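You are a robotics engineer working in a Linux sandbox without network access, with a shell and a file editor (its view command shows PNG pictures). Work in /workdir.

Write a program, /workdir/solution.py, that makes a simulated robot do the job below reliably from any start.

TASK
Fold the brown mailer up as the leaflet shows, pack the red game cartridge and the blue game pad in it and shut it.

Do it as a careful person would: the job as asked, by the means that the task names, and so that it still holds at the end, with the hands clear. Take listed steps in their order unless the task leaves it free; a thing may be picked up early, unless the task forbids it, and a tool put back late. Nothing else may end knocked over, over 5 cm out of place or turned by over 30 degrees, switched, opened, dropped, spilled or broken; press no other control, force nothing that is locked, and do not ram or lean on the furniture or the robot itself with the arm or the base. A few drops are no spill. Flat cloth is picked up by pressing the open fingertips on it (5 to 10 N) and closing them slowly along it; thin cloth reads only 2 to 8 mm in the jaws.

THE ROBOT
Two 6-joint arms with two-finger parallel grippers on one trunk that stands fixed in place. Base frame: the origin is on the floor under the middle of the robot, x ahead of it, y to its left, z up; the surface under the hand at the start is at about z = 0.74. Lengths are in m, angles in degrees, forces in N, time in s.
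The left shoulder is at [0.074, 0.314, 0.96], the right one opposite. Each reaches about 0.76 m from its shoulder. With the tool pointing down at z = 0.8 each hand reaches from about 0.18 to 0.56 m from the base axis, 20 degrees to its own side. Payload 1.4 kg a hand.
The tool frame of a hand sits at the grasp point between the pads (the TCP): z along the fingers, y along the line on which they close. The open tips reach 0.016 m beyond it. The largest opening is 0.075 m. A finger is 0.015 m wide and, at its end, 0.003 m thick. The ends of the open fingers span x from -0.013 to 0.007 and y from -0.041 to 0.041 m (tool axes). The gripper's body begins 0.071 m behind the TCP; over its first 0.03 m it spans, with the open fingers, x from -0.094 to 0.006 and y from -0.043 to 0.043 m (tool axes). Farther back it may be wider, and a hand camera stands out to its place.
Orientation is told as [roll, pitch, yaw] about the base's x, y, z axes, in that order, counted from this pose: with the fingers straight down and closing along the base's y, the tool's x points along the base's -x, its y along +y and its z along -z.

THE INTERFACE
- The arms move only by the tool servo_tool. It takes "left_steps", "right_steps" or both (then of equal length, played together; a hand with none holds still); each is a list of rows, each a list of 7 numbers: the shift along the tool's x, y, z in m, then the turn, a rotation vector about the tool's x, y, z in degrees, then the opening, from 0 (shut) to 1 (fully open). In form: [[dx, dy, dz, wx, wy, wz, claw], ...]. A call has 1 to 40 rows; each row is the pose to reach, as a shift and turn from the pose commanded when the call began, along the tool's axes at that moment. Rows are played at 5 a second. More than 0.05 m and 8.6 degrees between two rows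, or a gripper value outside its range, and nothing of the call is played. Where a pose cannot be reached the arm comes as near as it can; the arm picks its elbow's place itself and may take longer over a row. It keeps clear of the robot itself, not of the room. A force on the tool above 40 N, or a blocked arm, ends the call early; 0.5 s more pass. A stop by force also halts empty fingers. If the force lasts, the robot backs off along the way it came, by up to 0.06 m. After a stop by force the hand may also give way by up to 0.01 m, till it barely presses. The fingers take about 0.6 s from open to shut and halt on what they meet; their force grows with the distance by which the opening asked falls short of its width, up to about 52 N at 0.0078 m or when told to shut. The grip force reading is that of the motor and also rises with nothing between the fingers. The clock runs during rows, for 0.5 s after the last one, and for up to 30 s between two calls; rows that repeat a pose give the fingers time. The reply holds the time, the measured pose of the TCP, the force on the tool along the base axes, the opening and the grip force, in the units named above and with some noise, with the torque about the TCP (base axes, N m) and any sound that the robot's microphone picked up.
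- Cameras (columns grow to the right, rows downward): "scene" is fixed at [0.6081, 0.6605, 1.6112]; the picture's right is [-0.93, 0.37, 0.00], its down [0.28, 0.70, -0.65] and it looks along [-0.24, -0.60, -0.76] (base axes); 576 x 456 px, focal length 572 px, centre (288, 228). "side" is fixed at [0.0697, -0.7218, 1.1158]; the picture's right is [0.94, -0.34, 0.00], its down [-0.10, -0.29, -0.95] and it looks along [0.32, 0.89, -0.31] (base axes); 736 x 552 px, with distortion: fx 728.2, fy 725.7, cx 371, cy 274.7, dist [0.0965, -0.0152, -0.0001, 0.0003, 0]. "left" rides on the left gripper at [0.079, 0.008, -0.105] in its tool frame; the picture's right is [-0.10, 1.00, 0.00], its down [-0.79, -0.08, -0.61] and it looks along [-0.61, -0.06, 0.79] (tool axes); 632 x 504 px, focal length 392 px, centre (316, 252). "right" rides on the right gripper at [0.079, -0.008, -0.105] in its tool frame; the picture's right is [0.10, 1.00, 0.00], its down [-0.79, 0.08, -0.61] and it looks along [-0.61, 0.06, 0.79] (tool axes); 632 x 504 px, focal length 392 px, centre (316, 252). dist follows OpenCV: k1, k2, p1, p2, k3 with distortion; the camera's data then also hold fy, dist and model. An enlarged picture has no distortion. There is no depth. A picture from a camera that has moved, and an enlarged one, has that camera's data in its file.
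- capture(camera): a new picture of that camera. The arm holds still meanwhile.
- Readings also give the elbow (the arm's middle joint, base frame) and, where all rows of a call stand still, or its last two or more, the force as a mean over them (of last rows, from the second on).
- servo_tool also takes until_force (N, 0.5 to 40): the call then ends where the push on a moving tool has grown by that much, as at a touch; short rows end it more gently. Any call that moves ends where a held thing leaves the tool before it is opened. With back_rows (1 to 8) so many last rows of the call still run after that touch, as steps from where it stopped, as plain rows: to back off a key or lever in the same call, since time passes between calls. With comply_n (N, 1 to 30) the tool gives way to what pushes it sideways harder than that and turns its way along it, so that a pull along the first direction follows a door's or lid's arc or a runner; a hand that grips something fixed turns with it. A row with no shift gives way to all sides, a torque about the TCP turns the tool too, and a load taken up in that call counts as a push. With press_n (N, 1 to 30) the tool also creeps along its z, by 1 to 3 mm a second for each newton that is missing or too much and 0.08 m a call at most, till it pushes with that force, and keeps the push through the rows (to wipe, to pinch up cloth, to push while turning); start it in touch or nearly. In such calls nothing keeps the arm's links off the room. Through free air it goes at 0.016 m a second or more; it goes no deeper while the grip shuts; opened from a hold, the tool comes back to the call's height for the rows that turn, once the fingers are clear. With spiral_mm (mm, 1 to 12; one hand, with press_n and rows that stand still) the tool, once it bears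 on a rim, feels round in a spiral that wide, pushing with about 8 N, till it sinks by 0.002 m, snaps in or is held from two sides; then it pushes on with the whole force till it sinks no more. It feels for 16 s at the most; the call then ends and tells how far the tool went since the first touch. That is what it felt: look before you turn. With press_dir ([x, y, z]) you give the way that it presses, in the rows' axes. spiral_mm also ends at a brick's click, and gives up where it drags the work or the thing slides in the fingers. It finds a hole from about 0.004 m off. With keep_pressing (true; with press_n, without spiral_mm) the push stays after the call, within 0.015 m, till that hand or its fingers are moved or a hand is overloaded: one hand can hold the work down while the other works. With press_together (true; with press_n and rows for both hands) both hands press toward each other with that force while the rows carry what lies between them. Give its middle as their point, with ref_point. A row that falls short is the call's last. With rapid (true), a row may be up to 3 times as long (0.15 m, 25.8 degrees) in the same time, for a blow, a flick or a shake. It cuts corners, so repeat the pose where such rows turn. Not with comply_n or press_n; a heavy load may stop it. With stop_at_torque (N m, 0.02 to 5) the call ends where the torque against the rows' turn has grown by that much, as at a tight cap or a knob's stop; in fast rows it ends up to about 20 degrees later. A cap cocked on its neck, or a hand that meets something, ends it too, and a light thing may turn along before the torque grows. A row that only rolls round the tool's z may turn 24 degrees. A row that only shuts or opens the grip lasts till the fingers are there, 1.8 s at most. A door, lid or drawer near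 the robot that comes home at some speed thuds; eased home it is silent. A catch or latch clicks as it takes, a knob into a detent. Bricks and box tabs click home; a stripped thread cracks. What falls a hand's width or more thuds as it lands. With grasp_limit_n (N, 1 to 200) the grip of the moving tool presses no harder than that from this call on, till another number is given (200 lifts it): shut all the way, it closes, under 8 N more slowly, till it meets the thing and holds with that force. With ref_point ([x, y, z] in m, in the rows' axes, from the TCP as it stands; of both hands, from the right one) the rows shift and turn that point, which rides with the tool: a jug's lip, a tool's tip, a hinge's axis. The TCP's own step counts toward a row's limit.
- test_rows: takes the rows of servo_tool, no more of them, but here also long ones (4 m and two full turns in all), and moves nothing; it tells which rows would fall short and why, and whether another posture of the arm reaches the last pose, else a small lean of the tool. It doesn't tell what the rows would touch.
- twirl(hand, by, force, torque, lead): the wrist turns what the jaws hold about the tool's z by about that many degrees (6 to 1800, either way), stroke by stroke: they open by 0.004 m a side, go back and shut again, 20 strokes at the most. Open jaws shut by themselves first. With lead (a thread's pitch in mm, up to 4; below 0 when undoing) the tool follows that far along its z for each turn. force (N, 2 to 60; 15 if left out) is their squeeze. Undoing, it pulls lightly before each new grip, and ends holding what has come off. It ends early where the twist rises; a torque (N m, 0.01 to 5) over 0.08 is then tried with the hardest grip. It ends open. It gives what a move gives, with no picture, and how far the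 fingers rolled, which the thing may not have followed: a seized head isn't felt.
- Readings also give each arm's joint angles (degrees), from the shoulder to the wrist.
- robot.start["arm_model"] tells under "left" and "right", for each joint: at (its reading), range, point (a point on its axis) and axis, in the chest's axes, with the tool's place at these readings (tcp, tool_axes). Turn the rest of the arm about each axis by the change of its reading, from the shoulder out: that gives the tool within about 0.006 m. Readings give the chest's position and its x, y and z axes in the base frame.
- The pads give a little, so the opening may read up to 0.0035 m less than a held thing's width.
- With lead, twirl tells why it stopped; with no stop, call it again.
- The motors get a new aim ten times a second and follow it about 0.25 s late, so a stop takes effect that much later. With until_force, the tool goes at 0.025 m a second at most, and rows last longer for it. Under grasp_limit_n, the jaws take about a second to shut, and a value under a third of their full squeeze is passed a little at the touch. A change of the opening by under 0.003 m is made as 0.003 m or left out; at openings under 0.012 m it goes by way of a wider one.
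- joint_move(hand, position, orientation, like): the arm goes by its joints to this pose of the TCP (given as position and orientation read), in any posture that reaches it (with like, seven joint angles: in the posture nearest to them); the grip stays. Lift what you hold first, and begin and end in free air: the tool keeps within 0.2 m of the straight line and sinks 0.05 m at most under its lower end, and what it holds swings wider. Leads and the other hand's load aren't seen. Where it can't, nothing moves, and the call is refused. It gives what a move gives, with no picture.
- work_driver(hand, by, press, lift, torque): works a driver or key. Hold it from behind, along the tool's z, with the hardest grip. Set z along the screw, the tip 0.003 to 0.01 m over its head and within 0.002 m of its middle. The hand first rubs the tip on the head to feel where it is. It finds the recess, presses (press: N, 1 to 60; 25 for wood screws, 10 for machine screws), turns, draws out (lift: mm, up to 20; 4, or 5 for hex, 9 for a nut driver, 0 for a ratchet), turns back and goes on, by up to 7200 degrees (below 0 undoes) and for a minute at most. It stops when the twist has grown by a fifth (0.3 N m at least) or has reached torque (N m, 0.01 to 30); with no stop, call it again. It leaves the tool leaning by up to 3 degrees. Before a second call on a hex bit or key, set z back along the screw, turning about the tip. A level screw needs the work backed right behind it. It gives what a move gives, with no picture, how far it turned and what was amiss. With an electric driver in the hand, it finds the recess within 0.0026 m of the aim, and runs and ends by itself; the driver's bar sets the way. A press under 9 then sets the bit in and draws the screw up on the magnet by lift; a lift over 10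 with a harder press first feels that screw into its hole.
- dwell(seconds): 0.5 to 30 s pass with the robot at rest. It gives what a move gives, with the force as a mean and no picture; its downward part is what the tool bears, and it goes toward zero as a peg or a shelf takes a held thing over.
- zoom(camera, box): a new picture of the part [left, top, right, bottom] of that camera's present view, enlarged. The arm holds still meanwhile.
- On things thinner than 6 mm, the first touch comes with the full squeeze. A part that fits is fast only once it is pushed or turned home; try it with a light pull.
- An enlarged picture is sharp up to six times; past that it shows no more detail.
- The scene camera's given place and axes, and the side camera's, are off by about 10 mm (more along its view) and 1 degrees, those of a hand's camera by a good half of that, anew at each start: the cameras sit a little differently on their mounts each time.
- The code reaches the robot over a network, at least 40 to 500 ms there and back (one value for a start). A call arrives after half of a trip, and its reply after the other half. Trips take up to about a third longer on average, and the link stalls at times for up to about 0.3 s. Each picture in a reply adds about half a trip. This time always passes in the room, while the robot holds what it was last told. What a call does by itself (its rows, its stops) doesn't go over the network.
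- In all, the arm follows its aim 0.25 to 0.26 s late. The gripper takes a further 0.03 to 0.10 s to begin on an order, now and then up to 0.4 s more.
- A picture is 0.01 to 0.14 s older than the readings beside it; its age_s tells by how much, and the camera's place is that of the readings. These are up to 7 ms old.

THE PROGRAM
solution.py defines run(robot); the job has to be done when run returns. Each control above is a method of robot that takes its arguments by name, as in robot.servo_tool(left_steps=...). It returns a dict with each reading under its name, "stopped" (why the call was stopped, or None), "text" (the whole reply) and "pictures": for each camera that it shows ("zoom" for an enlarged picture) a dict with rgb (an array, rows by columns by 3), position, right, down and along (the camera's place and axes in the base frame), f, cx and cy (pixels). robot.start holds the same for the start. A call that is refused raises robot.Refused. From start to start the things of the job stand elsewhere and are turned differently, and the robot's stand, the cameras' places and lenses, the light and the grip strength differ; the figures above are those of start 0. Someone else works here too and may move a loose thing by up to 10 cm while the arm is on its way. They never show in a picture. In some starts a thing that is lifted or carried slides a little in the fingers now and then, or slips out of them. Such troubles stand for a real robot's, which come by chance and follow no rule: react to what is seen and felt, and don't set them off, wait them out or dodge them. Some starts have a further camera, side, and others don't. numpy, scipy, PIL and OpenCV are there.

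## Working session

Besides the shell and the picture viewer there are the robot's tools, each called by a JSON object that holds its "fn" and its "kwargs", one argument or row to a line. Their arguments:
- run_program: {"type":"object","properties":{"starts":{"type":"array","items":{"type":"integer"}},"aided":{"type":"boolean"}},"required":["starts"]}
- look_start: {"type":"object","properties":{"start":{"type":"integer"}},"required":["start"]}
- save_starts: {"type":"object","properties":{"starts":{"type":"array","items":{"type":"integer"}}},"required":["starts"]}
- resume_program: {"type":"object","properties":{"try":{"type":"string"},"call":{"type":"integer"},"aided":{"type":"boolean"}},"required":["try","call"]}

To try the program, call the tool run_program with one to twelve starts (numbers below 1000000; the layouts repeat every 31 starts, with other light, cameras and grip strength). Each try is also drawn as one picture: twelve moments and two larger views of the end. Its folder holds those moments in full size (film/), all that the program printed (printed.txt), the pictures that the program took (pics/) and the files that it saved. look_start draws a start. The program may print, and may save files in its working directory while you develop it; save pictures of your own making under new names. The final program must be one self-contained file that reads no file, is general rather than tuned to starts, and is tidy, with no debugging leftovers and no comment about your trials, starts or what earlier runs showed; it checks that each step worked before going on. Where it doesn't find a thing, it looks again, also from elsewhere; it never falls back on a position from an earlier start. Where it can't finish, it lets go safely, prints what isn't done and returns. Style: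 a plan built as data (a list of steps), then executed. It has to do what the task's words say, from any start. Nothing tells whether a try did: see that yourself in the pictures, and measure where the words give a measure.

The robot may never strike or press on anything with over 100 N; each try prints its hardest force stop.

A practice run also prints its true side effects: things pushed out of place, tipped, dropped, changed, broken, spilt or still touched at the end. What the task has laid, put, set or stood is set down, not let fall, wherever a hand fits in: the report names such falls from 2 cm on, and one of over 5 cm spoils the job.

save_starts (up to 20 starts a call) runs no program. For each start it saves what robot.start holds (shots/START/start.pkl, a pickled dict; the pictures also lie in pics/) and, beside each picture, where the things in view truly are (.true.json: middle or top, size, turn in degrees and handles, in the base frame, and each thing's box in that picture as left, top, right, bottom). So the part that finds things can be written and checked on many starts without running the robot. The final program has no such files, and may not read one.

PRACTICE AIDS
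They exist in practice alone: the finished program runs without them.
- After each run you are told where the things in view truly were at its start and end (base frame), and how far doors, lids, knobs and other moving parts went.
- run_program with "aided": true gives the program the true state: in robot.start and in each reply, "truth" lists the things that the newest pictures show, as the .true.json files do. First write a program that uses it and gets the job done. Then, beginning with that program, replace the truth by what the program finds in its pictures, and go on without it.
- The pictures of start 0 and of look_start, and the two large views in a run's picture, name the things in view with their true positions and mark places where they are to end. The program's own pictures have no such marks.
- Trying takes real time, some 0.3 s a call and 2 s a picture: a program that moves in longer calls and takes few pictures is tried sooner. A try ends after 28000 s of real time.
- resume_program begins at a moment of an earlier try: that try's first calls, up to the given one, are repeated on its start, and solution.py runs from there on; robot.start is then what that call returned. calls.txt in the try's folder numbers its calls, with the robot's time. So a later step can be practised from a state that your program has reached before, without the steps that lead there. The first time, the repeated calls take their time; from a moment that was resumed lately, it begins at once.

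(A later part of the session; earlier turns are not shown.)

```bash
cd /workdir; cat src/g_fold.py
```

```text
from f_job import *

# ---------------------------------------------------------------- folding

Hold = namedtuple("Hold", "hand pose force pinch")
OUTWARD = {"left": -1, "right": 1}
SIDE_CREASES = ("outer wall", "wall top", "inner wall")
# The middles of small panels far out on the blank, by which it is dragged.
TABS = [(side * x, y, CARD) for side in (1, -1) for x, y in ((102, -78), (112, 0), (102, 78), (94, 155))]


def rest_angle(peak):
    """Where a crease comes back to after it was held at a peak angle for some seconds."""
    return 0.63 * (peak - 11.5)


def down(pose, force, grip=None):
    return Stop(pose, grip, (0, 0, -force))


class Folder(Job):
    def __init__(self, robot):
        super().__init__(robot)
        self.home, self.leeway, self.locked = None, 2.0, set()

    # ------------------------------------------------------------ holding the mailer

    def arrive(self, hand, pose, opening):
        """Travel exactly to a pose near the mailer, and see from there that it has not moved."""
        self.worker, was = hand, self.belief.mailer()
        if not self.hold:
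            self.stand_by(OTHER[hand])
        self.travel(hand, pose, opening)
        self.hands.settle(hand, pose, 1.5)
        self.belief.jostle(1.5, 0.5, 0.5)
        quality = self.glance(hand)
        if quality is not None and quality <= FITS:
            self.look(hand)
        if norm((self.belief.mailer() @ inverse(was) @ pose - pose)[:3, 3]) > self.leeway:
            raise Shifted
        if quality is not None and quality <= FITS:
            self.travel(hand, pose, opening)
            self.hands.settle(hand, pose, 1.5)

    def approach(self, hand, pose, opening, away=None):
        """Arrive short of a pose, and go on to it."""
        self.arrive(hand, pose @ shift(z=-40) if away is None else shift(*away) @ pose, opening)
        self.hands.go(hand, pose, pace=8)

    def roomiest(self, hand, choices, poses):
        """The choice whose poses keep the arm farthest from its limits."""
        return max(choices, key=lambda choice: min(self.hands.room(hand, pose) for pose in poses(choice)))

    def press(self, hand, spot, yaw, lean, toward, opening, force):
        """Hold the mailer down with the fingertips at a spot of its own frame."""
        pose = upright(spot, yaw, lean, toward)
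        lowest = place(pose, [(x, y * (opening / 2 + 3), TIP) for x in (-6, 6) for y in (-1, 1)])[:, 2].min()
        pose = self.belief.mailer() @ shift(z=spot[2] - lowest) @ pose
        self.approach(hand, shift(z=4) @ pose, opening, (0, 0, 16))
        self.hands.go(hand, down(pose, force), pace=20, rest=0)
        self.hold = Hold(hand, pose, force, False)

    def press_flat(self, panel, x, y, yaw, lean, toward, opening, force):
        """The same on the blank as it lies across, by the hand that is far from a panel; x counts away from the robot."""
        hand = OTHER[self.hand_at(panel)]
        if cos(self.heading()) < 0:
            x, yaw, toward = -x, 180 - yaw, 180 - toward
        askew = wrap(2 * self.heading()) / 2
        self.press(hand, (x, y, CARD), yaw - askew, lean, toward - askew, opening, force)

    def pinch(self, hand, pose, thickness=CARD):
        """Shut the fingers on card."""
        self.hands.go(hand, Stop(pose, 0), pace=5, rest=3)
        self.hold = Hold(hand, pose, 0, True)
        if not thickness / 2.5 < self.hands.opening(hand) < thickness + 4:
            raise Trouble(f"the {hand} hand missed the card")

    def wall_grip(self, wall, along, radius, angle, camera, pitch, slope=66):
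        return beside(self.crease(wall, along), *polar(radius, angle), max(angle, slope), camera, pitch)

    def hold_wall(self, hand, wall, along, radius, pitch, upright_at=89):
        """Hold the front or the back wall upright by its end, and the mailer down with it."""
        side = OUTWARD[hand]
        grip = lambda angle: self.wall_grip(wall, along * side, radius, angle, side, pitch)
        angle = self.belief.angle(wall)
        self.approach(hand, grip(angle), 24)
        self.hands.settle(hand, grip(angle), 1.5)
        self.pinch(hand, grip(angle))
        self.hands.go(hand, down(grip(upright_at), 8), pace=8)
        self.hold = Hold(hand, grip(upright_at), 8, True)
        self.belief.expect(wall, upright_at, 1)
        self.note(hand, "holds")  # dev

    def hold_side(self, side):
        """Hold the mailer by a side wall that is finished."""
        crease = self.crease(side + " outer wall", -4)
        grip = beside(crease, -3.4, 36, 90, self.near_side(crease), 46)
        self.approach(side, grip, 30)
        self.hands.settle(side, grip, 1.5)
        self.pinch(side, grip, 9.5)
        self.hands.go(side, down(grip, 8), pace=8)
        self.hold = Hold(side, grip, 8, True)
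        self.note(side, "holds")  # dev

    def let_go(self):
        if self.hold:
            hand, pose, _, pinch = self.hold
            self.hold = None
            self.hands.go(hand, pose, pace=25, rest=0)
            if pinch:
                self.hands.set_grip(hand, 30)
            self.hands.go(hand, pose @ shift(z=-45), pace=20, rest=0)

    def sweep(self, hand, crease, path, start, end, push, most, step, tip=(0, 0, TIP), inward=0.0):
        """Lead a fingertip round a crease, pushing as hard as the panel has resisted so far."""
        angle = start
        for _ in range(int((end - start) / step) + 5):
            goal = min(angle + step, end)
            self.hands.go(hand, *[Stop(path(a), None, crease[:3, :3] @ np.insert(polar(-inward * (a < 65), a, -push), 1, 0))
                                  for a in np.linspace(angle, goal, 4)[1:]], pace=9, rest=0)
            pose, force = self.hands.bearing(hand)
            x, _, z = place(inverse(crease) @ pose, tip)
            angle = goal + wrap(atan2(z, x) - goal)
            force = force @ crease[:3, :3]
            push = np.clip(force[2] * cos(angle) - force[0] * sin(angle) + 0.3 * (goal - angle > 3), 0, most)
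            self.note(hand, f"sweep {goal:.0f}", crease, tip)  # dev
            if angle > end - 2.5:
                break
        return angle

    # ------------------------------------------------------------ the blank lies across

    def hand_at(self, panel):
        """The hand on whose side a panel lies."""
        return "left" if PANELS[panel][1][1] * cos(self.heading()) > 0 else "right"

    def fold_flat(self, name, along, reach, peak, seconds):
        """Pry a panel off the table by its edge with the pad of one finger, then push it over from below."""
        hand, hands, (holder, held, weight, _) = OTHER[self.hold.hand], self.hands, self.hold
        crease, opening, edge = self.crease(name, along * np.sign(cos(self.heading()))), 30, reach - 1
        camera = self.near_side(crease)
        tip = (0, camera * opening / 2, TIP)
        at = lambda x, z, slope: beside(crease, x, z, slope, camera, 0, opening)
        force = lambda x, z: crease[:3, :3] @ (x, 0, z)
        over = lambda a: at(*polar(reach - np.interp(a, (0, 30, 60), (2, 8, 13)), a), np.interp(a, (65, 125), (72, 50)))
        seat = lambda slope: [at(edge + 11, 3, slope), Stop(at(edge + 5, -1, slope), None, force(0, -2)),
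                              Stop(at(edge, -1, slope), None, force(-2, -5))]
        brace = lambda against: [Stop(held, None, force(against, -weight))]
        self.approach(hand, at(edge + 13, 10, 81), opening, (0, 0, 6))
        hands.move({hand: [*seat(81), Stop(at(edge, -1, 81), None, force(-10, -5))], holder: brace(6)}, pace=7, rest=0)
        self.note(hand, "seat", crease, tip)  # dev
        hands.go(hand, *[Stop(at(*polar(edge, a, 1), 81), None, force(*polar(-min(10 + 0.4 * a, 14), a, -min(0.45 * a, 6))))
                         for a in (1, 8, 16, 26, 36)], pace=9, rest=0)
        self.note(hand, "lift", crease, tip)  # dev
        hands.move({hand: [at(*polar(edge + 2, 36), 81), at(edge + 18, 30, 81), at(edge + 18, 12, 72), *seat(72)[:2],
                           Stop(over(1), None, force(-4, 0))], holder: brace(3)}, pace=10, rest=0)
        self.note(hand, "again", crease, tip)  # dev
        reached = self.sweep(hand, crease, over, 1, peak, 4, 20, 22, tip, 3)
        self.hands.wait(seconds)
        clear = rest_angle(reached) - 15
        hands.move({hand: [*map(over, np.linspace(reached, clear, 6)), shift(z=35) @ over(clear)], holder: brace(0)}, pace=14, rest=0)
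        self.let_go()
        self.belief.expect(name, rest_angle(reached), 8)
        self.belief.jostle(2, 1)

    def bend_front(self):
        """Bend the front wall so far over that it stays upright."""
        hand, peak, camera = self.hand_at("back"), 154, self.near_side(self.crease("front"))
        along = -22 * np.sign(cos(self.heading()))
        pitch = self.roomiest(hand, range(10, 41, 5), lambda p: [self.wall_grip("front", along, 36, a, camera, p) for a in (75, peak)])
        grip = lambda angle: self.wall_grip("front", along, 36, angle, camera, pitch, 75)
        angle = self.belief.angle("front")
        self.approach(hand, grip(angle), 32)
        self.hands.settle(hand, grip(angle), 1.5)
        self.pinch(hand, grip(max(angle, 75)))
        self.hands.go(hand, *[down(grip(a), np.interp(a, (90, 132, 154), (3, 5, 12))) for a in np.linspace(85, peak, 11)], pace=6)
        self.hands.wait(7)
        self.note(hand, "held", self.crease("front", along))  # dev
        self.hands.go(hand, *map(grip, np.linspace(peak, 92, 6)))
        self.hold = self.hold._replace(pose=grip(92))
        self.let_go()
        self.belief.expect("front", rest_angle(peak), 4)
        for side in HANDS:
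            self.belief.expect(side + " front ear", -15, 10)
        self.belief.jostle(5, 3)

    def raise_back(self):
        """Lift the lid by its flap, and the back wall with it."""
        hand, crease = self.hand_at("back"), self.crease("back")
        at = lambda x, z, slope=34: beside(crease, x, z, slope, self.near_side(crease))
        over = lambda a: at(*polar(np.interp(a, (2, 14), (182, 179)), a), np.interp(a, (5, 90), (34, 50)))
        self.approach(hand, at(198, 11), 0, crease[:3, :3] @ (17, 0, 13))
        self.hands.go(hand, at(182, 6), *[Stop(over(a), None, (0, 0, 1.2)) for a in (4, 7, 11, 16, 22)], pace=8, rest=0)
        self.sweep(hand, crease, over, 22, 101, 1.2, 3, 28)
        self.hands.wait(6)
        self.hands.go(hand, *map(over, np.linspace(101, 45, 6)), over(45) @ shift(z=-50), pace=20, rest=0)
        self.let_go()
        self.belief.expect("back", 46, 6)
        self.belief.expect("lid", 1, 2)
        self.belief.jostle(2, 1)

    # ------------------------------------------------------------ moving the mailer

    def across(self):
        """Where the flat blank is worked on: its length across the robot, turned the nearer way."""
        return np.array([max(360, self.edge + 70), 0, 180 * round(self.heading() / 180)])

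    def lay_across(self):
        self.home = self.across()
        self.bring_home(12, 4)

    def turn_to_robot(self):
        self.home = np.array([np.clip(self.edge + 65, 375, 455), 8, -90])
        self.bring_home(12, 4)

    def bring_home(self, distance=35, angle=12):
        """Move the mailer to where it is worked on, if it lies farther from there than about this."""
        for slack in (1, 1, 1, 1.3, 1.6, 2, 2):
            start = self.belief.x[:3].copy()
            goal = start if self.home is None else np.r_[self.home[:2], start[2] + wrap(self.home[2] - start[2])]
            if norm(goal[:2] - start[:2]) < slack * distance and abs(goal[2] - start[2]) < slack * angle:
                return
            self.let_go()
            (self.drag if self.belief.angle("front") < 45 else self.lead_by_front)(start, goal)
            self.look(self.worker)
        raise Trouble("the mailer cannot be brought into place")

    def ride_on(self, hand, tab, way):
        """Poses of the fingers on a tab of the flat blank as it goes its way, or None if they cannot reach."""
        for yaw, lean, toward in ((0, 28, 110), (0, 28, 135), (-60, 25, 90), (0, 40, 135), (0, 40, 160), (0, 52, 150), (0, 60, 165)):
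            path = [upright(place(lying(*pose), tab), yaw * SIDE[hand], lean, toward * SIDE[hand]) for pose in way]
            if all(self.hands.room(hand, off @ pose) > 4 for pose in path[::3] for off in (shift(-20, 0, -12), shift(z=25))):
                return path
        return None

    def drag_paths(self, start, goal):
        """For both hands, poses that slide the flat blank toward a goal; it turns as far as the arms reach."""
        for turn in (1, 0.6, 0.3, 0):
            way = np.linspace(start, start + (goal - start) * (1, 1, turn), 10)
            apart = lambda tabs: min(place(spin(2, yaw), np.subtract(*tabs))[1] for yaw in way[:, 2])
            rides = {(hand, tab): self.ride_on(hand, tab, way) for hand in HANDS for tab in TABS}
            pairs = [tabs for tabs in permutations(TABS, 2) if apart(tabs) > 130 and all(map(rides.get, zip(HANDS, tabs)))]
            if pairs:
                return {hand: rides[hand, tab] for hand, tab in zip(HANDS, max(pairs, key=apart))}, way[-1]
        raise Trouble("the mailer is out of reach")

    def drag(self, start, goal):
        """Slide the flat blank with the shut fingertips of both hands."""
        hands, (paths, goal) = self.hands, self.drag_paths(start, goal)
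        tip = lambda pose: place(pose, (0, 0, TIP)) * (1, 1, 0)
        pull = {hand: 1.5 * unit(tip(path[-1]) - tip(path[0])) - (0, 0, 5) for hand, path in paths.items()}
        self.travel("right", shift(z=25) @ paths["right"][0], 0)
        self.hold = Hold("right", shift(z=25) @ paths["right"][0], 0, False)
        self.arrive("left", shift(z=25) @ paths["left"][0], 0)
        self.hold = None
        hands.move({hand: [shift(z=4) @ path[0], down(path[0], 5)] for hand, path in paths.items()}, pace=7)
        touch = {hand: tip(hands.bearing(hand)[0]) - tip(path[0]) for hand, path in paths.items()}
        lag = lambda hand: tip(paths[hand][-1]) + touch[hand] - tip(hands.bearing(hand)[0])
        hands.move({hand: [Stop(pose, None, pull[hand]) for pose in path[1:]] for hand, path in paths.items()}, pace=10)
        lead = dict.fromkeys(HANDS, 0)
        for _ in range(3):
            self.note("left", f"drag {[lag(h)[:2] for h in HANDS]} {[hands.bearing(h)[1] for h in HANDS]} goal {goal}")  # dev
            if max(norm(lag(hand)) for hand in HANDS) > 5:
                lead = {hand: np.clip(lead[hand] + lag(hand), -25, 25) for hand in HANDS}
                hands.move({hand: [Stop(shift(*lead[hand]) @ paths[hand][-1], None, pull[hand])] for hand in HANDS}, pace=8)
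        self.belief.put(goal - (lag("left") + lag("right")) / 2, 14, 6)
        hands.move({hand: [hands.pose(hand), shift(z=40) @ hands.pose(hand)] for hand in HANDS})
        self.stand_by("right")

    def lead_by_front(self, start, goal):
        """Take the mailer by its front wall and slide it along."""
        way = np.linspace(start, goal, 10)
        hand = "left" if cos(way[:, 2].mean()) > 0 else "right"
        grip = self.wall_grip("front", 0, 36, self.belief.angle("front"), OUTWARD[hand], 20)
        self.approach(hand, grip, 24)
        self.pinch(hand, grip)
        held = inverse(self.belief.mailer()) @ self.hands.pose(hand)
        self.hands.go(hand, *[lying(*pose) @ held for pose in way])
        self.hands.settle(hand, lying(*way[-1]) @ held, 2)
        mailer = self.hands.pose(hand) @ inverse(held)
        self.belief.put((*mailer[:2, 3], atan2(mailer[1, 0], mailer[0, 0])), 4, 2)
        self.hold = self.hold._replace(pose=self.hands.aim(hand))
        self.let_go()

    # ------------------------------------------------------------ the front faces the robot

    def bend_back(self, hand):
        """Take the back wall by its ear and bend it far over."""
        side, peak = OUTWARD[hand], 130
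        grip = lambda angle, along=104: self.wall_grip("back", along * side, 35, angle, side, -32)
        angle = self.belief.angle("back")
        angle = max(angle, (angle + 66) / 2 - 2)
        self.approach(hand, grip(angle), 32, (grip(angle, 146) - grip(angle))[:3, 3])
        self.hands.settle(hand, grip(angle), 1.5)
        self.pinch(hand, grip(max(angle, 66)))
        self.hands.go(hand, *[down(grip(a), 2) for a in np.linspace(max(angle, 66), peak, 9)], pace=10)
        self.note(hand, "bent")  # dev
        self.hands.wait(6)
        self.hands.go(hand, *map(grip, np.linspace(peak, 76, 6)))
        self.hold = self.hold._replace(pose=grip(76))
        self.let_go()
        self.belief.expect("back", rest_angle(peak), 4)
        self.belief.jostle(5, 3)

    def tab_pose(self, name, angle, radius, height, stance, **changed):
        """Shut fingers behind a tab on the side of an upright panel. Their stance is the bearing and the size
        of their lean and the bearing of the camera, all counted like the tab's angle."""
        parent, (x, _), _, _ = PANELS[name]
        panel, hinge = self.panels(**changed)[PANEL[parent]], PANELS[parent][1][1]
        out, up, inward = panel[:3, 0] * np.sign(x), panel[:3, 1] * np.sign(hinge), panel[:3, 2]
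        toward = lambda a: cos(a) * out + sin(a) * inward
        bearing, lean, camera = (np.interp(angle, (0, 140), ends) for ends in zip(*stance))
        return pointing(place(panel, (x, hinge + np.sign(hinge) * height, 0)) + radius * toward(angle),
                        cos(lean) * up + sin(lean) * toward(bearing), toward(camera))

    def fold_ear(self, side, wall):
        name, peak = f"{side} {wall} ear", 131
        stance = {"back": ((28, 54, 92), (72, 50, 140)), "front": ((15, 32, -10), (43, 31, 15))}[wall]
        over = lambda a, radius=31, height=36: self.tab_pose(name, a, radius, height, stance)
        behind = min(self.belief.angle(name), 40) - 19
        self.approach(side, over(behind, 40), 0, (over(behind + 5, 62, 50) - over(behind, 40))[:3, 3])
        crease = self.crease(name, np.sign(PANELS[wall][1][1]) * 85)
        self.note(side, "behind", crease)  # dev
        self.sweep(side, crease, over, behind, peak, 1.8, 3, 40)
        self.hands.wait(4)
        self.hands.go(side, *map(over, np.linspace(peak, 55, 5)), over(55, 40, 80), pace=16, rest=0)
        self.belief.expect(name, rest_angle(peak + 14), 8)
        self.note(side, "ear")  # dev

    def astride(self, side, z, opening, x=CARD / 2, slope=90, force=(0, 0), lean=0):
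        """The open fingers over a side wall that leans out so far, with the outer tip at (x, z) of its crease."""
        crease = self.crease(side + " outer wall", -14) @ spin(1, lean)
        pose = beside(crease, x, z, slope, self.near_side(crease), np.interp(z, (25, 60), (26, 38)), opening)
        return Stop(pose, opening, crease[:3, :3] @ (force[0], 0, force[1]))

    def raise_side(self, side):
        """Tip the mailer, slip a finger under one side and lift that side upright."""
        hands, (holder, held, weight, _) = self.hands, self.hold
        crease = self.crease(side + " outer wall", -14)
        far_edge = crease @ shift(-166.6, 0, -CARD / 2)
        tipped = lambda angle, force: down(far_edge @ spin(1, -angle) @ inverse(far_edge) @ held, force)
        at = lambda x, z, slope=35, pitch=0: beside(crease, x, z, slope, self.near_side(crease), pitch)
        over = lambda a: at(*polar(98, a, 3), np.interp(a, (20, 92), (35, 70)), np.interp(a, (20, 80), (0, 38)))
        self.arrive(side, at(150, 30), 0)
        hands.go(holder, *[tipped(a, 2) for a in (0, 5, 10)], pace=6)
        self.note(side, "tipped", crease)  # dev
        hands.go(side, at(130, 11), over(6), pace=8)
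        hands.move({holder: [tipped(10, 2), tipped(5, 2), tipped(0, 3), tipped(0, weight)],
                    side: [down(over(a), -1) for a in (12, 18, 24, 30)]}, pace=6, rest=0)
        self.note(side, "lifted", crease)  # dev
        self.sweep(side, crease, over, 30, 92, 1.1, 2, 32)

    def curl(self, side, start, lean):
        """The path on which one finger leads the inner wall over and down, while the other comes to the outer wall."""
        for angle, out in np.linspace((start, lean), (150, 0), 15):
            x, z = np.array((0, 58)) + polar(6.7, 90 + angle / 2) + polar(34, 90 + angle, 3)
            opening = max(np.interp(angle, (10, 60), (0, 1)) * (np.interp(angle, (110, 150), (12, CARD / 2)) - x), 0)
            force = np.array(polar(0, 90 + angle, -2.6)) * (np.interp(angle, (110, 150), (1, 0)), 1)
            yield self.astride(side, z, opening, x + opening, np.interp(angle, (0, 50), (70, 90)), force, out)

    def roll_side(self, side):
        """Roll a side over its ears, from wherever it stands, and end with the fingers astride it."""
        outer, top, inner = (self.belief.angle(f"{side} {name}") for name in SIDE_CREASES)
        if top + inner < 30:
            self.raise_side(side)
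            path = list(self.curl(side, 10, 0))
        else:
            path = [self.astride(side, 40, 27, 8)] if top + inner > 160 else list(self.curl(side, min(top + inner - 15, 85), 90 - outer))
            self.approach(side, path[0].pose, path[0].grip)
        self.hands.go(side, *path, pace=5, rest=0)
        self.note(side, "curled", self.crease(side + " outer wall", -14))  # dev

    def squeeze_side(self, side):
        """Squeeze the double wall near its foot and slide the fingers down it, which draws the tab into its slot."""
        hands, clicks = self.hands, self.hands.clicks
        shut = lambda z, force: self.astride(side, z, 9.5, force=(0, -force))._replace(grip=0)
        hands.go(side, self.astride(side, 20, 27))
        hands.settle(side, self.astride(side, 20, 27).pose, 1.5)
        hands.go(side, self.astride(side, 20, 13), pace=3, rest=0)
        for limit, z, force in ((8, 20, 0), (8, 16, 11), (8, 16, 17), (5, 16, 14), (12, 16, 24)):
            if hands.clicks == clicks:
                hands.go(side, shut(z, force), pace=5, rest=4, limit=limit)
                self.note(side, f"slide {limit} {force} z{hands.bearing(side)[0][2, 3] - TABLE - TIP:.0f} g{hands.reply[side + '_gripper_force']}")  # dev
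        hands.go(side, shut(14, 0), limit=5)
        hands.go(side, self.astride(side, 14, 16, 3.5), self.astride(side, 14, 22, 6), pace=2, rest=0)
        hands.go(side, self.astride(side, 80, 22, 6), rest=0)
        self.note(side, "up")  # dev

    def fold_side(self, side):
        """Raise a side, roll it over the ears and lock its tab."""
        clicks = self.hands.clicks
        self.roll_side(side)
        self.squeeze_side(side)
        self.press_top(side)
        if self.hands.clicks > clicks:
            self.locked.add(side)

    def check_side(self, side):
        """Make sure that a side stands and that its tab was heard to click."""
        unsure = () if side in self.locked else SIDE_CREASES[1:]
        self.check({f"{side} outer wall": (78, 102), **{f"{side} {name}": (50, 130) for name in unsure}})
        if side not in self.locked:
            raise Trouble(f"the {side} tab did not click")

    def press_top(self, side):
        """Push the top of a double wall down till its tab is home."""
        top = lambda z, force=0: self.astride(side, z, 0, -4.5, force=(0, -force))
        self.hands.go(side, top(80), top(66))
        self.hands.settle(side, top(66).pose, 1.5)
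        self.hands.go(side, top(61, 4), top(61, 14), rest=4)
        self.note(side, "pressed")  # dev
        self.hands.go(side, top(61), top(90), pace=20)
        for crease in (*SIDE_CREASES, "front ear", "back ear"):
            self.belief.expect(f"{side} {crease}", 90, 3)
```

```bash
cd /workdir; cat src/d_belief.py src/h_pack.py src/i_shut.py
```

```text
from c_see import *

# ---------------------------------------------------------------- what is known of the mailer and the arms

POSE, ANGLES, PLAY = slice(0, 6), slice(6, 22), slice(22, 28)
ARM = {"left": slice(28, 45), "right": slice(45, 62)}
ARM_SPREAD = [1.5, 1.0, 1.0, 2.5, 2.5, 2.5, 2, 2, 2, 0.3, 0.3, 0.6, 0.6, 0.6, 0.15, 0.15, 0.15]
JOINT_SAG = np.array([0, 0.04, 0.12, 0.35, 0.6, 0.6])
FITS = 0.65


def crease_index(crease):
    return ANGLES.start + CREASES.index(crease)


def gravity_sag(hand, q):
    """How far the arm's own weight bends each joint beyond its reading."""
    frames = arm_frames(hand, q)
    spots = np.array([f[:3, 3] for f in frames[2:5]] + [place(frames[6], (-30, 0, -80))]) / 1000
    weights = np.outer([10.5, 6.4, 3.9, 6.9], (0, 0, -1))
    return JOINT_SAG * [np.cross(spots - f[:3, 3] / 1000, weights)[max(j - 2, 0) + (j > 1) - (j == 5):].sum(0) @ f[:3, axis]
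                        for j, (f, (_, axis)) in enumerate(zip(frames, LINKS))]


class Belief:
    """Mean and covariance of the mailer's pose, its crease angles and the errors of both arms."""

    def __init__(self, mounts):
        self.mounts, self.nudged = mounts, None
        self.scans = {}  # dev
        self.x = np.zeros(62)
        self.cov = np.diag(np.r_[np.zeros(28), ARM_SPREAD, ARM_SPREAD] ** 2)

    def mailer(self, x=None):
        p = (self.x if x is None else x)[POSE]
        return shift(p[0], p[1], TABLE + p[3]) @ spin(2, p[2]) @ spin(0, p[4]) @ spin(1, p[5])

    def angle(self, crease):
        return self.x[crease_index(crease)]

    def doubt(self, crease):
        return np.sqrt(np.diag(self.cov)[crease_index(crease)])

    def _base_error(self, hand, x):
        return arm_base(hand) @ motion([*x[ARM[hand]][6:11], 0]) @ inverse(arm_base(hand))

    def true_tool(self, hand, reading):
        q = joints_for(hand, reading)[0]
        return self._tool(hand, q + gravity_sag(hand, q), self.x)

    def _tool(self, hand, q, x):
        return self._base_error(hand, x) @ arm_frames(hand, q + x[ARM[hand]][:6] + x[PLAY])[-1]

    def _camera(self, hand, q, x):
        return self._tool(hand, q, x) @ self.mounts[hand] @ motion(x[ARM[hand]][11:])

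    def command_for(self, hand, tool):
        """The reading at which the tool truly has this pose, and the room to the arm's limits there."""
        q = joints_for(hand, inverse(self._base_error(hand, self.x)) @ tool)[0]
        reading = arm_frames(hand, q - gravity_sag(hand, q) - self.x[ARM[hand]][:6])[-1]
        return reading, min(joints_for(hand, reading)[1], joints_for(hand, tool)[1])

    def loosen(self, index, spread, value=None):
        """Forget what was known of one number."""
        self.cov[index, :] = self.cov[:, index] = 0
        self.cov[index, index] = spread ** 2
        if value is not None:
            self.x[index] = value

    def expect(self, crease, angle, spread):
        self.loosen(crease_index(crease), spread, angle)

    def put(self, pose, distance, angle):
        """Forget where the mailer was: it lies about at this place and heading."""
        for index, (value, spread) in enumerate(zip(pose, (distance, distance, angle))):
            self.loosen(index, spread, value)

    def jostle(self, distance, angle, bend=1.0):
        """The mailer may have shifted, turned and bent by about this much."""
        self.cov[:22, :22] += np.diag(np.r_[distance, distance, angle, 0, 0, 0, [bend] * len(CREASES)] ** 2)

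    def _views(self, hand, q, x):
        """Poses that take each panel from the flat blank into the camera's frame."""
        return inverse(self._camera(hand, q, x)) @ self.mailer(x) @ panel_frames(x[ANGLES])

    def worth(self, picture, camera, hidden, wanted):
        """How well a picture from this camera pose would tell the wanted numbers of the state."""
        views = inverse(camera) @ self.mailer() @ panel_frames(self.x[ANGLES])
        rims = rims_in_view(picture, views, self.x[ANGLES], hidden, np.arange(0, len(RIM_PANEL), 3))
        if len(rims) < 20:
            return -np.inf
        if self.nudged is None or (self.nudged[0] != self.x).any():
            self.nudged = self.x.copy(), np.array([self.mailer(x) @ panel_frames(x[ANGLES]) for x in self.x + 0.01 * np.eye(62)[:22]])
        edges = edges_of(picture, rims, views, silhouette(picture, views))
        jac = edge_slopes(picture, edges, inverse(camera) @ self.nudged[1])
        information = jac.T * (edges.share * np.where(edges.outer, 0.03, np.where(RIM_BEYOND[rims] < 0, 0.006, 0.003))) @ jac
        spread = np.maximum(np.diag(self.cov)[:22], 1e-4)
        spread[wanted] = np.maximum(spread[wanted], 25)
        return -np.log(np.diag(np.linalg.inv(information + np.diag(1 / spread)))[wanted] + 0.3).mean()

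    def see(self, view, hand, reading, doubtful=()):
        """Fit the mailer to a view of a hand's camera; doubtful creases are tried at every angle.

        Gives the share of the outline that fits, or None if too little shows. A poor fit changes nothing."""
        q = joints_for(hand, reading)[0]
        q = q + gravity_sag(hand, q)
        for index in range(PLAY.start, PLAY.stop):
            self.loosen(index, 0.15, 0.0)
        before, guess = (self.x.copy(), self.cov.copy()), self.x.copy()
        if doubtful:
            sure = np.flatnonzero(~np.isin(RIM_PANEL, sum(map(carried_by, doubtful), [])))
            guess = self._fit(view, hand, q, guess, sure, (10, 5, 2.5, 0))[0]
            for crease in doubtful:
                index = crease_index(crease)
                guess[index] = self._best_angle(view, hand, q, guess, crease)
                self.expect(crease, guess[index], 3)
        rims = np.arange(len(RIM_PANEL))
        x, cov, quality = self._fit(view, hand, q, guess, rims, (2.5, 0, 0, 0) if doubtful else (10, 5, 2.5, 0, 0, 0))
        for _ in range(2):
            if quality and quality < 0.92:
                again = self._fit(view, hand, q, x, rims, (20, 10, 5, 2.5, 0, 0, 0))
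                if (again[2] or 0) < quality + 0.02:
                    break
                x, cov, quality = again
        self.x, self.cov = (x, cov) if quality and quality > FITS else before
        self.x[PLAY] = 0
        return quality

    def _best_angle(self, view, hand, q, x, crease):
        """The angle of a crease at which its panels best explain the brown and the edges of the picture."""
        index, x, scores = crease_index(crease), x.copy(), []
        own = np.flatnonzero(np.isin(RIM_PANEL, carried_by(crease)))
        angles, card = np.arange(-40, 141, 2.5), cv2.resize(view.card, None, fx=0.5, fy=0.5, interpolation=cv2.INTER_AREA)
        for x[index] in angles:
            views = self._views(hand, q, x)
            rims = rims_in_view(view.picture, views, x[ANGLES], view.hidden, own)
            score = (silhouette(view.picture, views, 2) * card).sum() / 40
            if len(rims):
                edges = edges_of(view.picture, rims, views)
                score += edges.share @ (edge_strength(view, edges, np.arange(-2, 2.1, 0.5)).max(1) - 0.45)
            scores.append(score)
        unlikely = np.minimum((angles - self.x[index]) ** 2 / (self.cov[index, index] + 4), 10)
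        self.scans[crease] = angles, np.array(scores), unlikely  # dev
        return angles[np.argmax(scores - unlikely)]

    def _fit(self, view, hand, q, guess, rims, blurs):
        """Mean, covariance and quality after these rims are laid on the picture's edges, from coarse to fine."""
        values, vectors = np.linalg.eigh(self.cov)
        vectors, sizes = vectors[:, values > 1e-8], np.sqrt(values[values > 1e-8])
        root, z = vectors * sizes, (guess - self.x) @ vectors / sizes
        own = np.r_[0:28, ARM[hand]]
        own = own[np.diag(self.cov)[own] > 1e-8]
        for blur in blurs:
            x = self.x + root @ z
            views = self._views(hand, q, x)
            shown = rims_in_view(view.picture, views, x[ANGLES], view.hidden, rims)
            edges = len(shown) and edges_of(view.picture, shown, views, silhouette(view.picture, views))
            if not edges or edges.outer.sum() < 15:
                return guess, self.cov, None
            jac = edge_slopes(view.picture, edges, np.array([self._views(hand, q, x + 0.01 * np.eye(62)[i]) for i in own])) @ root[own]
            reach = 4 if not blur else int(min(7 * blur, 3 * norm(jac).max()) + 4)
            offsets = np.arange(-reach, reach + 0.01, 0.5)
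            outline = outline_strength(view, edges, offsets, max(2 * blur, 3))
            if blur:
                z = self._scan(z, jac[edges.outer], (outline * edges.share[:, None])[edges.outer], offsets, blur)
            else:
                strength = edge_strength(view, edges, offsets) * np.where(edges.outer[:, None], np.clip(2 * outline, 0, 1), 0.6)
                z, information, found = self._settle(z, jac, strength, edges.share, offsets)
        self.last = dict(edges=edges, found=found, rims=shown, views=self._views(hand, q, self.x + root @ z))  # dev
        return self.x + root @ z, root @ np.linalg.solve(information, root.T), found[edges.outer].mean()

    @staticmethod
    def _scan(z, jac, strength, offsets, blur):
        """Search along the ways in which the picture can differ most from what is expected."""
        ways = [way for way in np.linalg.eigh(jac.T @ jac)[1].T[::-1][:12] if np.percentile(abs(jac @ way), 98) > 0.4 * blur]
        rows, step = np.arange(len(jac)), np.zeros_like(z)
        for way in ways * 3:
            span = min(3.5, offsets[-1] / np.percentile(abs(jac @ way), 98))
            tried = step + np.linspace(-span, span, 41)[:, None] * way
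            index = np.clip(np.round((tried @ jac.T - offsets[0]) * 2), 0, len(offsets) - 1).astype(int)
            step = tried[np.argmax(strength[rows, index].sum(1) - 0.5 * ((z + tried) ** 2).sum(1))]
        return z + step

    @staticmethod
    def _settle(z, jac, strength, share, offsets):
        """Least squares on the nearest edge to each rim point."""
        inner = strength[:, 1:-1]
        peaks = (inner >= strength[:, :-2]) & (inner > strength[:, 2:])
        best = np.argmax(inner * peaks * np.exp(-(offsets[1:-1] / 2.5) ** 2), axis=1) + 1
        rows = np.arange(len(best))
        before, top, after = (strength[rows, best + k] for k in (-1, 0, 1))
        miss = offsets[best] + 0.25 * np.clip((before - after) / (before - 2 * top + after - 1e-9), -1, 1)
        step = np.zeros_like(z)
        for _ in range(4):
            weight = peaks[rows, best - 1] * (top > 0.15) * top * share / (1 + ((miss - jac @ step) / 1.5) ** 2) ** 2 / 2.5 ** 2
            information = jac.T * weight @ jac + np.eye(len(z))
            step = np.linalg.solve(information, jac.T * weight @ miss - z)
        return z + step, information, (weight > 0) & (abs(miss - jac @ step) < 2)
from g_fold import *

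# ---------------------------------------------------------------- packing

# Ways to take an item, the best first: how far the hand leans, how far its tips are from the middle, and its turn.
GRASPS = [(pitch, along, turn) for turn in (0, 90) for pitch, along in ((10, -5), (20, -5), (30, -8), (40, -18), (50, -28), (58, -32))]


def grasp(pitch, along):
    """Tool across an item, in the item's frame."""
    return upright((along, 0, 5 + 6 * sin(pitch)), 0, pitch, 180)


class Packer(Folder):
    def __init__(self, robot):
        super().__init__(robot)
        self.places, self.carried = {}, None

    def seek(self, item):
        for view in self.overviews([item.hand, OTHER[item.hand]], ((400, 290), (400, 90), (580, 290), (580, 90), (400, 450))):
            where = view.find_item(item)
            if where is not None:
                return where
        raise Trouble(f"the {item.name} is nowhere to be seen")

    def way_to_take(self, item, where):
        """The item's frame, turned to suit the arm, and the best grasp that is in reach."""
        ways = [way for way in GRASPS if not way[2] or item.length < OPEN - 6]
        rooms = np.array([[min(self.hands.room(item.hand, shift(z=z) @ where @ spin(2, turn + flip) @ grasp(*way)) for z in (0, 25))
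                           for flip in (0, 180)] for *way, turn in ways])
        best = np.argmax(np.minimum(rooms.max(1), 8))
        return where @ spin(2, ways[best][2] + 180 * rooms[best].argmax()), ways[best]

    def hover(self, item):
        """Bring the open hand over an item. Gives the item's frame as seen from there, and the grasp."""
        where = self.places.pop(item, None)
        self.stand_by(OTHER[item.hand])
        for aside in (0, 0, 20, -20, 35, -35):
            where, way = self.way_to_take(item, self.seek(item) if where is None else where)
            pose = where @ grasp(*way[:2]) @ shift(abs(aside), aside, -70)
            while self.hands.room(item.hand, pose) < 2 and pose[0, 3] > 400:
                pose = shift(-10) @ pose
            self.travel(item.hand, pose, OPEN)
            seen = self.view(item.hand).find_item(item)
            if seen is not None and norm((seen - where)[:3, 3]) < 15:
                self.places[item] = seen
                return self.way_to_take(item, seen)
            where = seen
        raise Trouble(f"the {item.name} does not show from above")

    def pick(self, item, where, way):
        """Take an item just off the table. Gives the tool's pose in the item's frame."""
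        hand, hands, pose = item.hand, self.hands, where @ grasp(*way[:2])
        self.travel(hand, shift(z=25) @ pose, OPEN)
        hands.settle(hand, shift(z=25) @ pose, 1.5)
        hands.go(hand, hands.lead(hand, shift(z=25) @ pose) @ pose, pace=8)
        if hands.pose(hand)[2, 3] > pose[2, 3] + 7:
            raise Trouble(f"the fingers came down on the {item.name}")
        hands.settle(hand, pose, 1.5, 2)
        hands.go(hand, Stop(hands.aim(hand), 0), pace=8, rest=3)
        held = inverse(where) @ hands.pose(hand)
        self.carried = item
        self.note(hand, f"picked {twist(inverse(pose) @ hands.pose(hand))}")  # dev
        self.carry(item, shift(z=20) @ pose)
        return shift(y=-held[1, 3]) @ spin(2, -atan2(-held[0, 1], held[1, 1])) @ held

    def carry(self, item, *stops, **options):
        self.hands.go(item.hand, *stops, **options)
        if self.hands.opening(item.hand) < item.width - 8:
            raise Trouble(f"the {item.name} is not in the fingers")

    def set_down(self, item, pose, lead, opening):
        self.carry(item, down(lead @ pose, 1), pace=5, rest=2)
        self.note(item.hand, f"put {twist(inverse(pose) @ self.hands.pose(item.hand))}")  # dev
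        self.hands.set_grip(item.hand, opening, pace=6)
        self.carried = None

    def clear_away(self, item):
        """Move an item to where it is in easy reach and clear of all that the mailer will do."""
        hand, hands, goal = item.hand, self.hands, self.across()
        swept = np.vstack([place(lying(*pose), RIM_POINT[::6]) for pose in np.linspace(self.belief.x[:3], goal, 9)])
        free = lambda spot: min(norm(swept[:, :2] - spot).min() - 85, norm(spot - goal[:2]) - 325)
        where, way = self.hover(item)
        if free(where[:2, 3]) < 0 or way != GRASPS[0]:
            spots = [np.array((x, y * SIDE[hand])) for x in np.arange(goal[0], min(self.edge + 300, 541), 20) for y in range(340, item.farthest, 20)]
            spot = max(spots, key=lambda spot: min(free(spot), 10) - norm(spot - where[:2, 3]) / 50)
            held = self.pick(item, where, way)
            pose = self.roomiest(hand, [lying(*spot, yaw) @ held for yaw in (0, 30 * SIDE[hand])], lambda pose: [pose])
            self.carry(item, *self._leg(hand, hands.aim(hand), shift(z=20) @ pose), pace=25)
            hands.settle(hand, shift(z=20) @ pose, 2)
            self.set_down(item, pose, hands.lead(hand, shift(z=20) @ pose), OPEN)
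            self.places[item] = pose @ inverse(held)
            if free(self.hover(item)[0][:2, 3]) < min(free(spot), 0) - 15:
                raise Trouble(f"the {item.name} is still in the way")
        self.stand_by(hand)

    def pack(self, item):
        """Lay an item into the mailer, on what is there. The hand leans away from the open lid."""
        hand, hands, level = item.hand, self.hands, item.level
        if self.hover(item)[1] != GRASPS[0]:
            self.clear_away(item)
        held = self.pick(item, *self.hover(item))
        at = lambda x, y, z, roll: (self.belief.mailer() @ shift(x * OUTWARD[hand], y, z + item.width / 2 * sin(roll))
                                    @ spin(0, roll) @ spin(2, 90 + 90 * OUTWARD[hand]) @ held)
        over, near = at(0, -6, 72, 15), at(0, 2 - level / 5, CARD + level + 14, 10)
        self.carry(item, *self._leg(hand, hands.aim(hand), at(190, -6, 20, 15)), at(165, -6, 75, 15), over, pace=25)
        hands.settle(hand, over)
        self.carry(item, hands.lead(hand, over) @ near, pace=8)
        hands.settle(hand, near)
        lead = hands.lead(hand, near)
        self.set_down(item, at(0, 4 - level / 5, CARD + level, 10), lead, item.width + 5)
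        hands.go(hand, lead @ near, lead @ over, pace=10)
        self.places.pop(item)
        self.belief.jostle(2, 1)

    def check_packed(self, item):
        """Make sure that an item lies within the walls."""
        for hand in (item.hand, OTHER[item.hand]):
            view = self.overlook(hand, self.spot(0, -10, 20), 230)
            self.belief.see(view, hand, self.hands.reading(hand))
            points = view.on_plane(np.argwhere(view.tinted(item, 0.4) & ~view.arms)[:, ::-1], TABLE + CARD + item.level + 12)
            points = place(inverse(self.belief.mailer()), points)[:, :2]
            inside = points[(abs(points) < (78, 52)).all(1)]
            self.note(hand, f"packed {len(inside)} of {(norm(points) < 140).sum()} area {len(inside) > 3 and cv2.contourArea(cv2.convexHull(np.float32(inside)))}")  # dev
            if len(inside) > 0.9 * (norm(points) < 140).sum() + 50:
                if cv2.contourArea(cv2.convexHull(np.float32(inside))) > 0.5 * item.length * item.width:
                    return
        raise Trouble(f"the {item.name} is not in the mailer")
from h_pack import *

# ---------------------------------------------------------------- shutting

LID, FLAP, PALM = 94.4, 51.6, 84.0


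class Shutter(Packer):
    def fold_wing(self, side):
        name, peak = side + " wing", 158
        over = lambda a, radius=36, height=48: self.tab_pose(name, a, radius, height, ((5, 63, 20), (47, 65, 70)))
        behind = min(self.belief.angle(name), 60) - 17
        self.approach(side, over(behind, 40), 0, (over(behind, 70, 58) - over(behind, 40))[:3, 3])
        crease = self.crease(name, 155)
        self.note(side, "behind", crease)  # dev
        self.sweep(side, crease, over, behind, peak, 2.2, 3.5, 36)
        self.hands.wait(6)
        self.note(side, "held", crease)  # dev
        self.hands.go(side, *map(over, np.linspace(peak, 70, 5)), over(60, 70, 58), pace=16, rest=0)
        self.belief.expect(name, 92, 6)
        self.note(side, "wing")  # dev

    def bend_flap(self, hand):
        """With the open fingers on both sides of the lid, the palm bends the flap over."""
        hands, peak = self.hands, 114
        crease = self.crease("flap", 28 * OUTWARD[hand])

        def cage(angle, above=0):
            x, z = np.add(polar(FLAP, angle), polar(above, 22, 57))
            return beside(crease, x, z, 22, -OUTWARD[hand], 28, OPEN) @ shift(-6, 0, PALM)

        angle = self.belief.angle("flap")
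        self.approach(hand, cage(angle, 15), OPEN, (cage(angle, 90) - cage(angle, 15))[:3, 3])
        hands.settle(hand, cage(angle, 15), 1.5)
        hands.go(hand, *[down(cage(a), np.interp(a, (30, 60), (0, 3.5))) for a in np.linspace(angle, peak, 8)], pace=8, rest=5)
        self.note(hand, "cage", crease)  # dev
        hands.go(hand, *map(cage, (90, 70, 55)), cage(55, 90), pace=14)
        self.belief.expect("flap", 56, 6)
        self.note(hand, "flap")  # dev

    def on_lid(self, hand, x, z, slope, opening, force=0.0):
        """The open fingers across the lid's crease, the hind tip at (x, z) of that crease."""
        return down(beside(self.crease("lid"), x, z, slope, -OUTWARD[hand], 20, opening) @ shift(-6), force, opening)

    @staticmethod
    def wedge(lid, flap, off=0.0):
        """Place, slope and opening of fingers that have one tip on the lid and the other on the flap."""
        slope = np.interp(lid, (0, 20, 67), (14, 10, 27))
        front = np.add(polar(LID, lid), polar(35, lid + flap, CARD / 2 + off))
        across, normal = np.array(polar(0, slope, 1)), np.array(polar(0, lid, 1))
        opening = min((CARD / 2 + off - front @ normal) / (across @ normal), OPEN)
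        return *(front + opening * across), slope, opening

    def back_up(self, hand):
        """Set the shut fingers behind the back wall, so that the mailer cannot slide away."""
        side = OUTWARD[hand]
        behind = lambda y: self.belief.mailer() @ pointing((0, y, 34), (0.93 * side, 0.12, 0.35), (0, -1, 0))
        self.approach(hand, behind(66), 0, self.belief.mailer()[:3, :3] @ (20 * side, 12, 12))
        self.hands.settle(hand, behind(66), 1.5)
        self.hands.go(hand, self.hands.lead(hand, behind(66)) @ behind(56), pace=4)
        self.hands.settle(hand, behind(56), 1.5, 1)
        self.hold = Hold(hand, behind(66), 0, False)
        self.note(hand, f"backs {place(inverse(self.belief.mailer()) @ self.hands.pose(hand), (0, 0, TIP))}")  # dev

    def shut_lid(self, hand):
        """One fingertip keeps the flap bent while the other tips the lid, until the flap is behind the front wall."""
        hands, bent = self.hands, 118
        wedge = lambda lid, flap, off=0.0: self.on_lid(hand, *self.wedge(lid, flap, off), np.interp(flap, (60, 100), (0, 2.5)))
        lid, flap = self.belief.angle("lid"), self.belief.angle("flap")
        start = wedge(lid, flap, 8)
        self.approach(hand, start.pose, start.grip, (0, 0, 20))
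        way = ((lid + 2, 65, 3), (lid + 4, 80, 1), (lid + 6, 95), (lid + 10, 108), (max(25, lid + 11), 114), (max(38, lid + 12), bent), (50, bent))
        hands.go(hand, *[wedge(*stop) for stop in way], pace=5)
        hands.settle(hand, wedge(50, bent).pose, 1.5)
        self.note(hand, "settled")  # dev
        lead = hands.lead(hand, wedge(50, bent).pose)
        hands.go(hand, *[Stop(lead @ wedge(a, bent).pose, wedge(a, bent).grip) for a in (58, 58, 66)], pace=4, rest=3)
        self.note(hand, "in")  # dev
        along = norm(self.wedge(66, bent)[:2])
        press = lambda angle, slope, opening, force: self.on_lid(hand, *polar(along, angle, CARD / 2), slope, opening, force)
        hands.go(hand, press(67, 14, 52, 4), press(70, 5, OPEN, 4), pace=6)
        self.note(hand, "opened")  # dev
        hands.go(hand, press(80, 5, OPEN, 6), press(90, 5, OPEN, 8), press(90, 5, OPEN, 12), pace=5)
        self.note(hand, "down")  # dev
        hands.wait(8)
        hands.go(hand, press(90, 5, OPEN, 0), shift(z=40) @ press(90, 5, OPEN, 0).pose)
        self.let_go()
        self.belief.expect("lid", 88, 4)
        self.belief.expect("flap", 91, 2)
        self.note(hand, "shut")  # dev
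```

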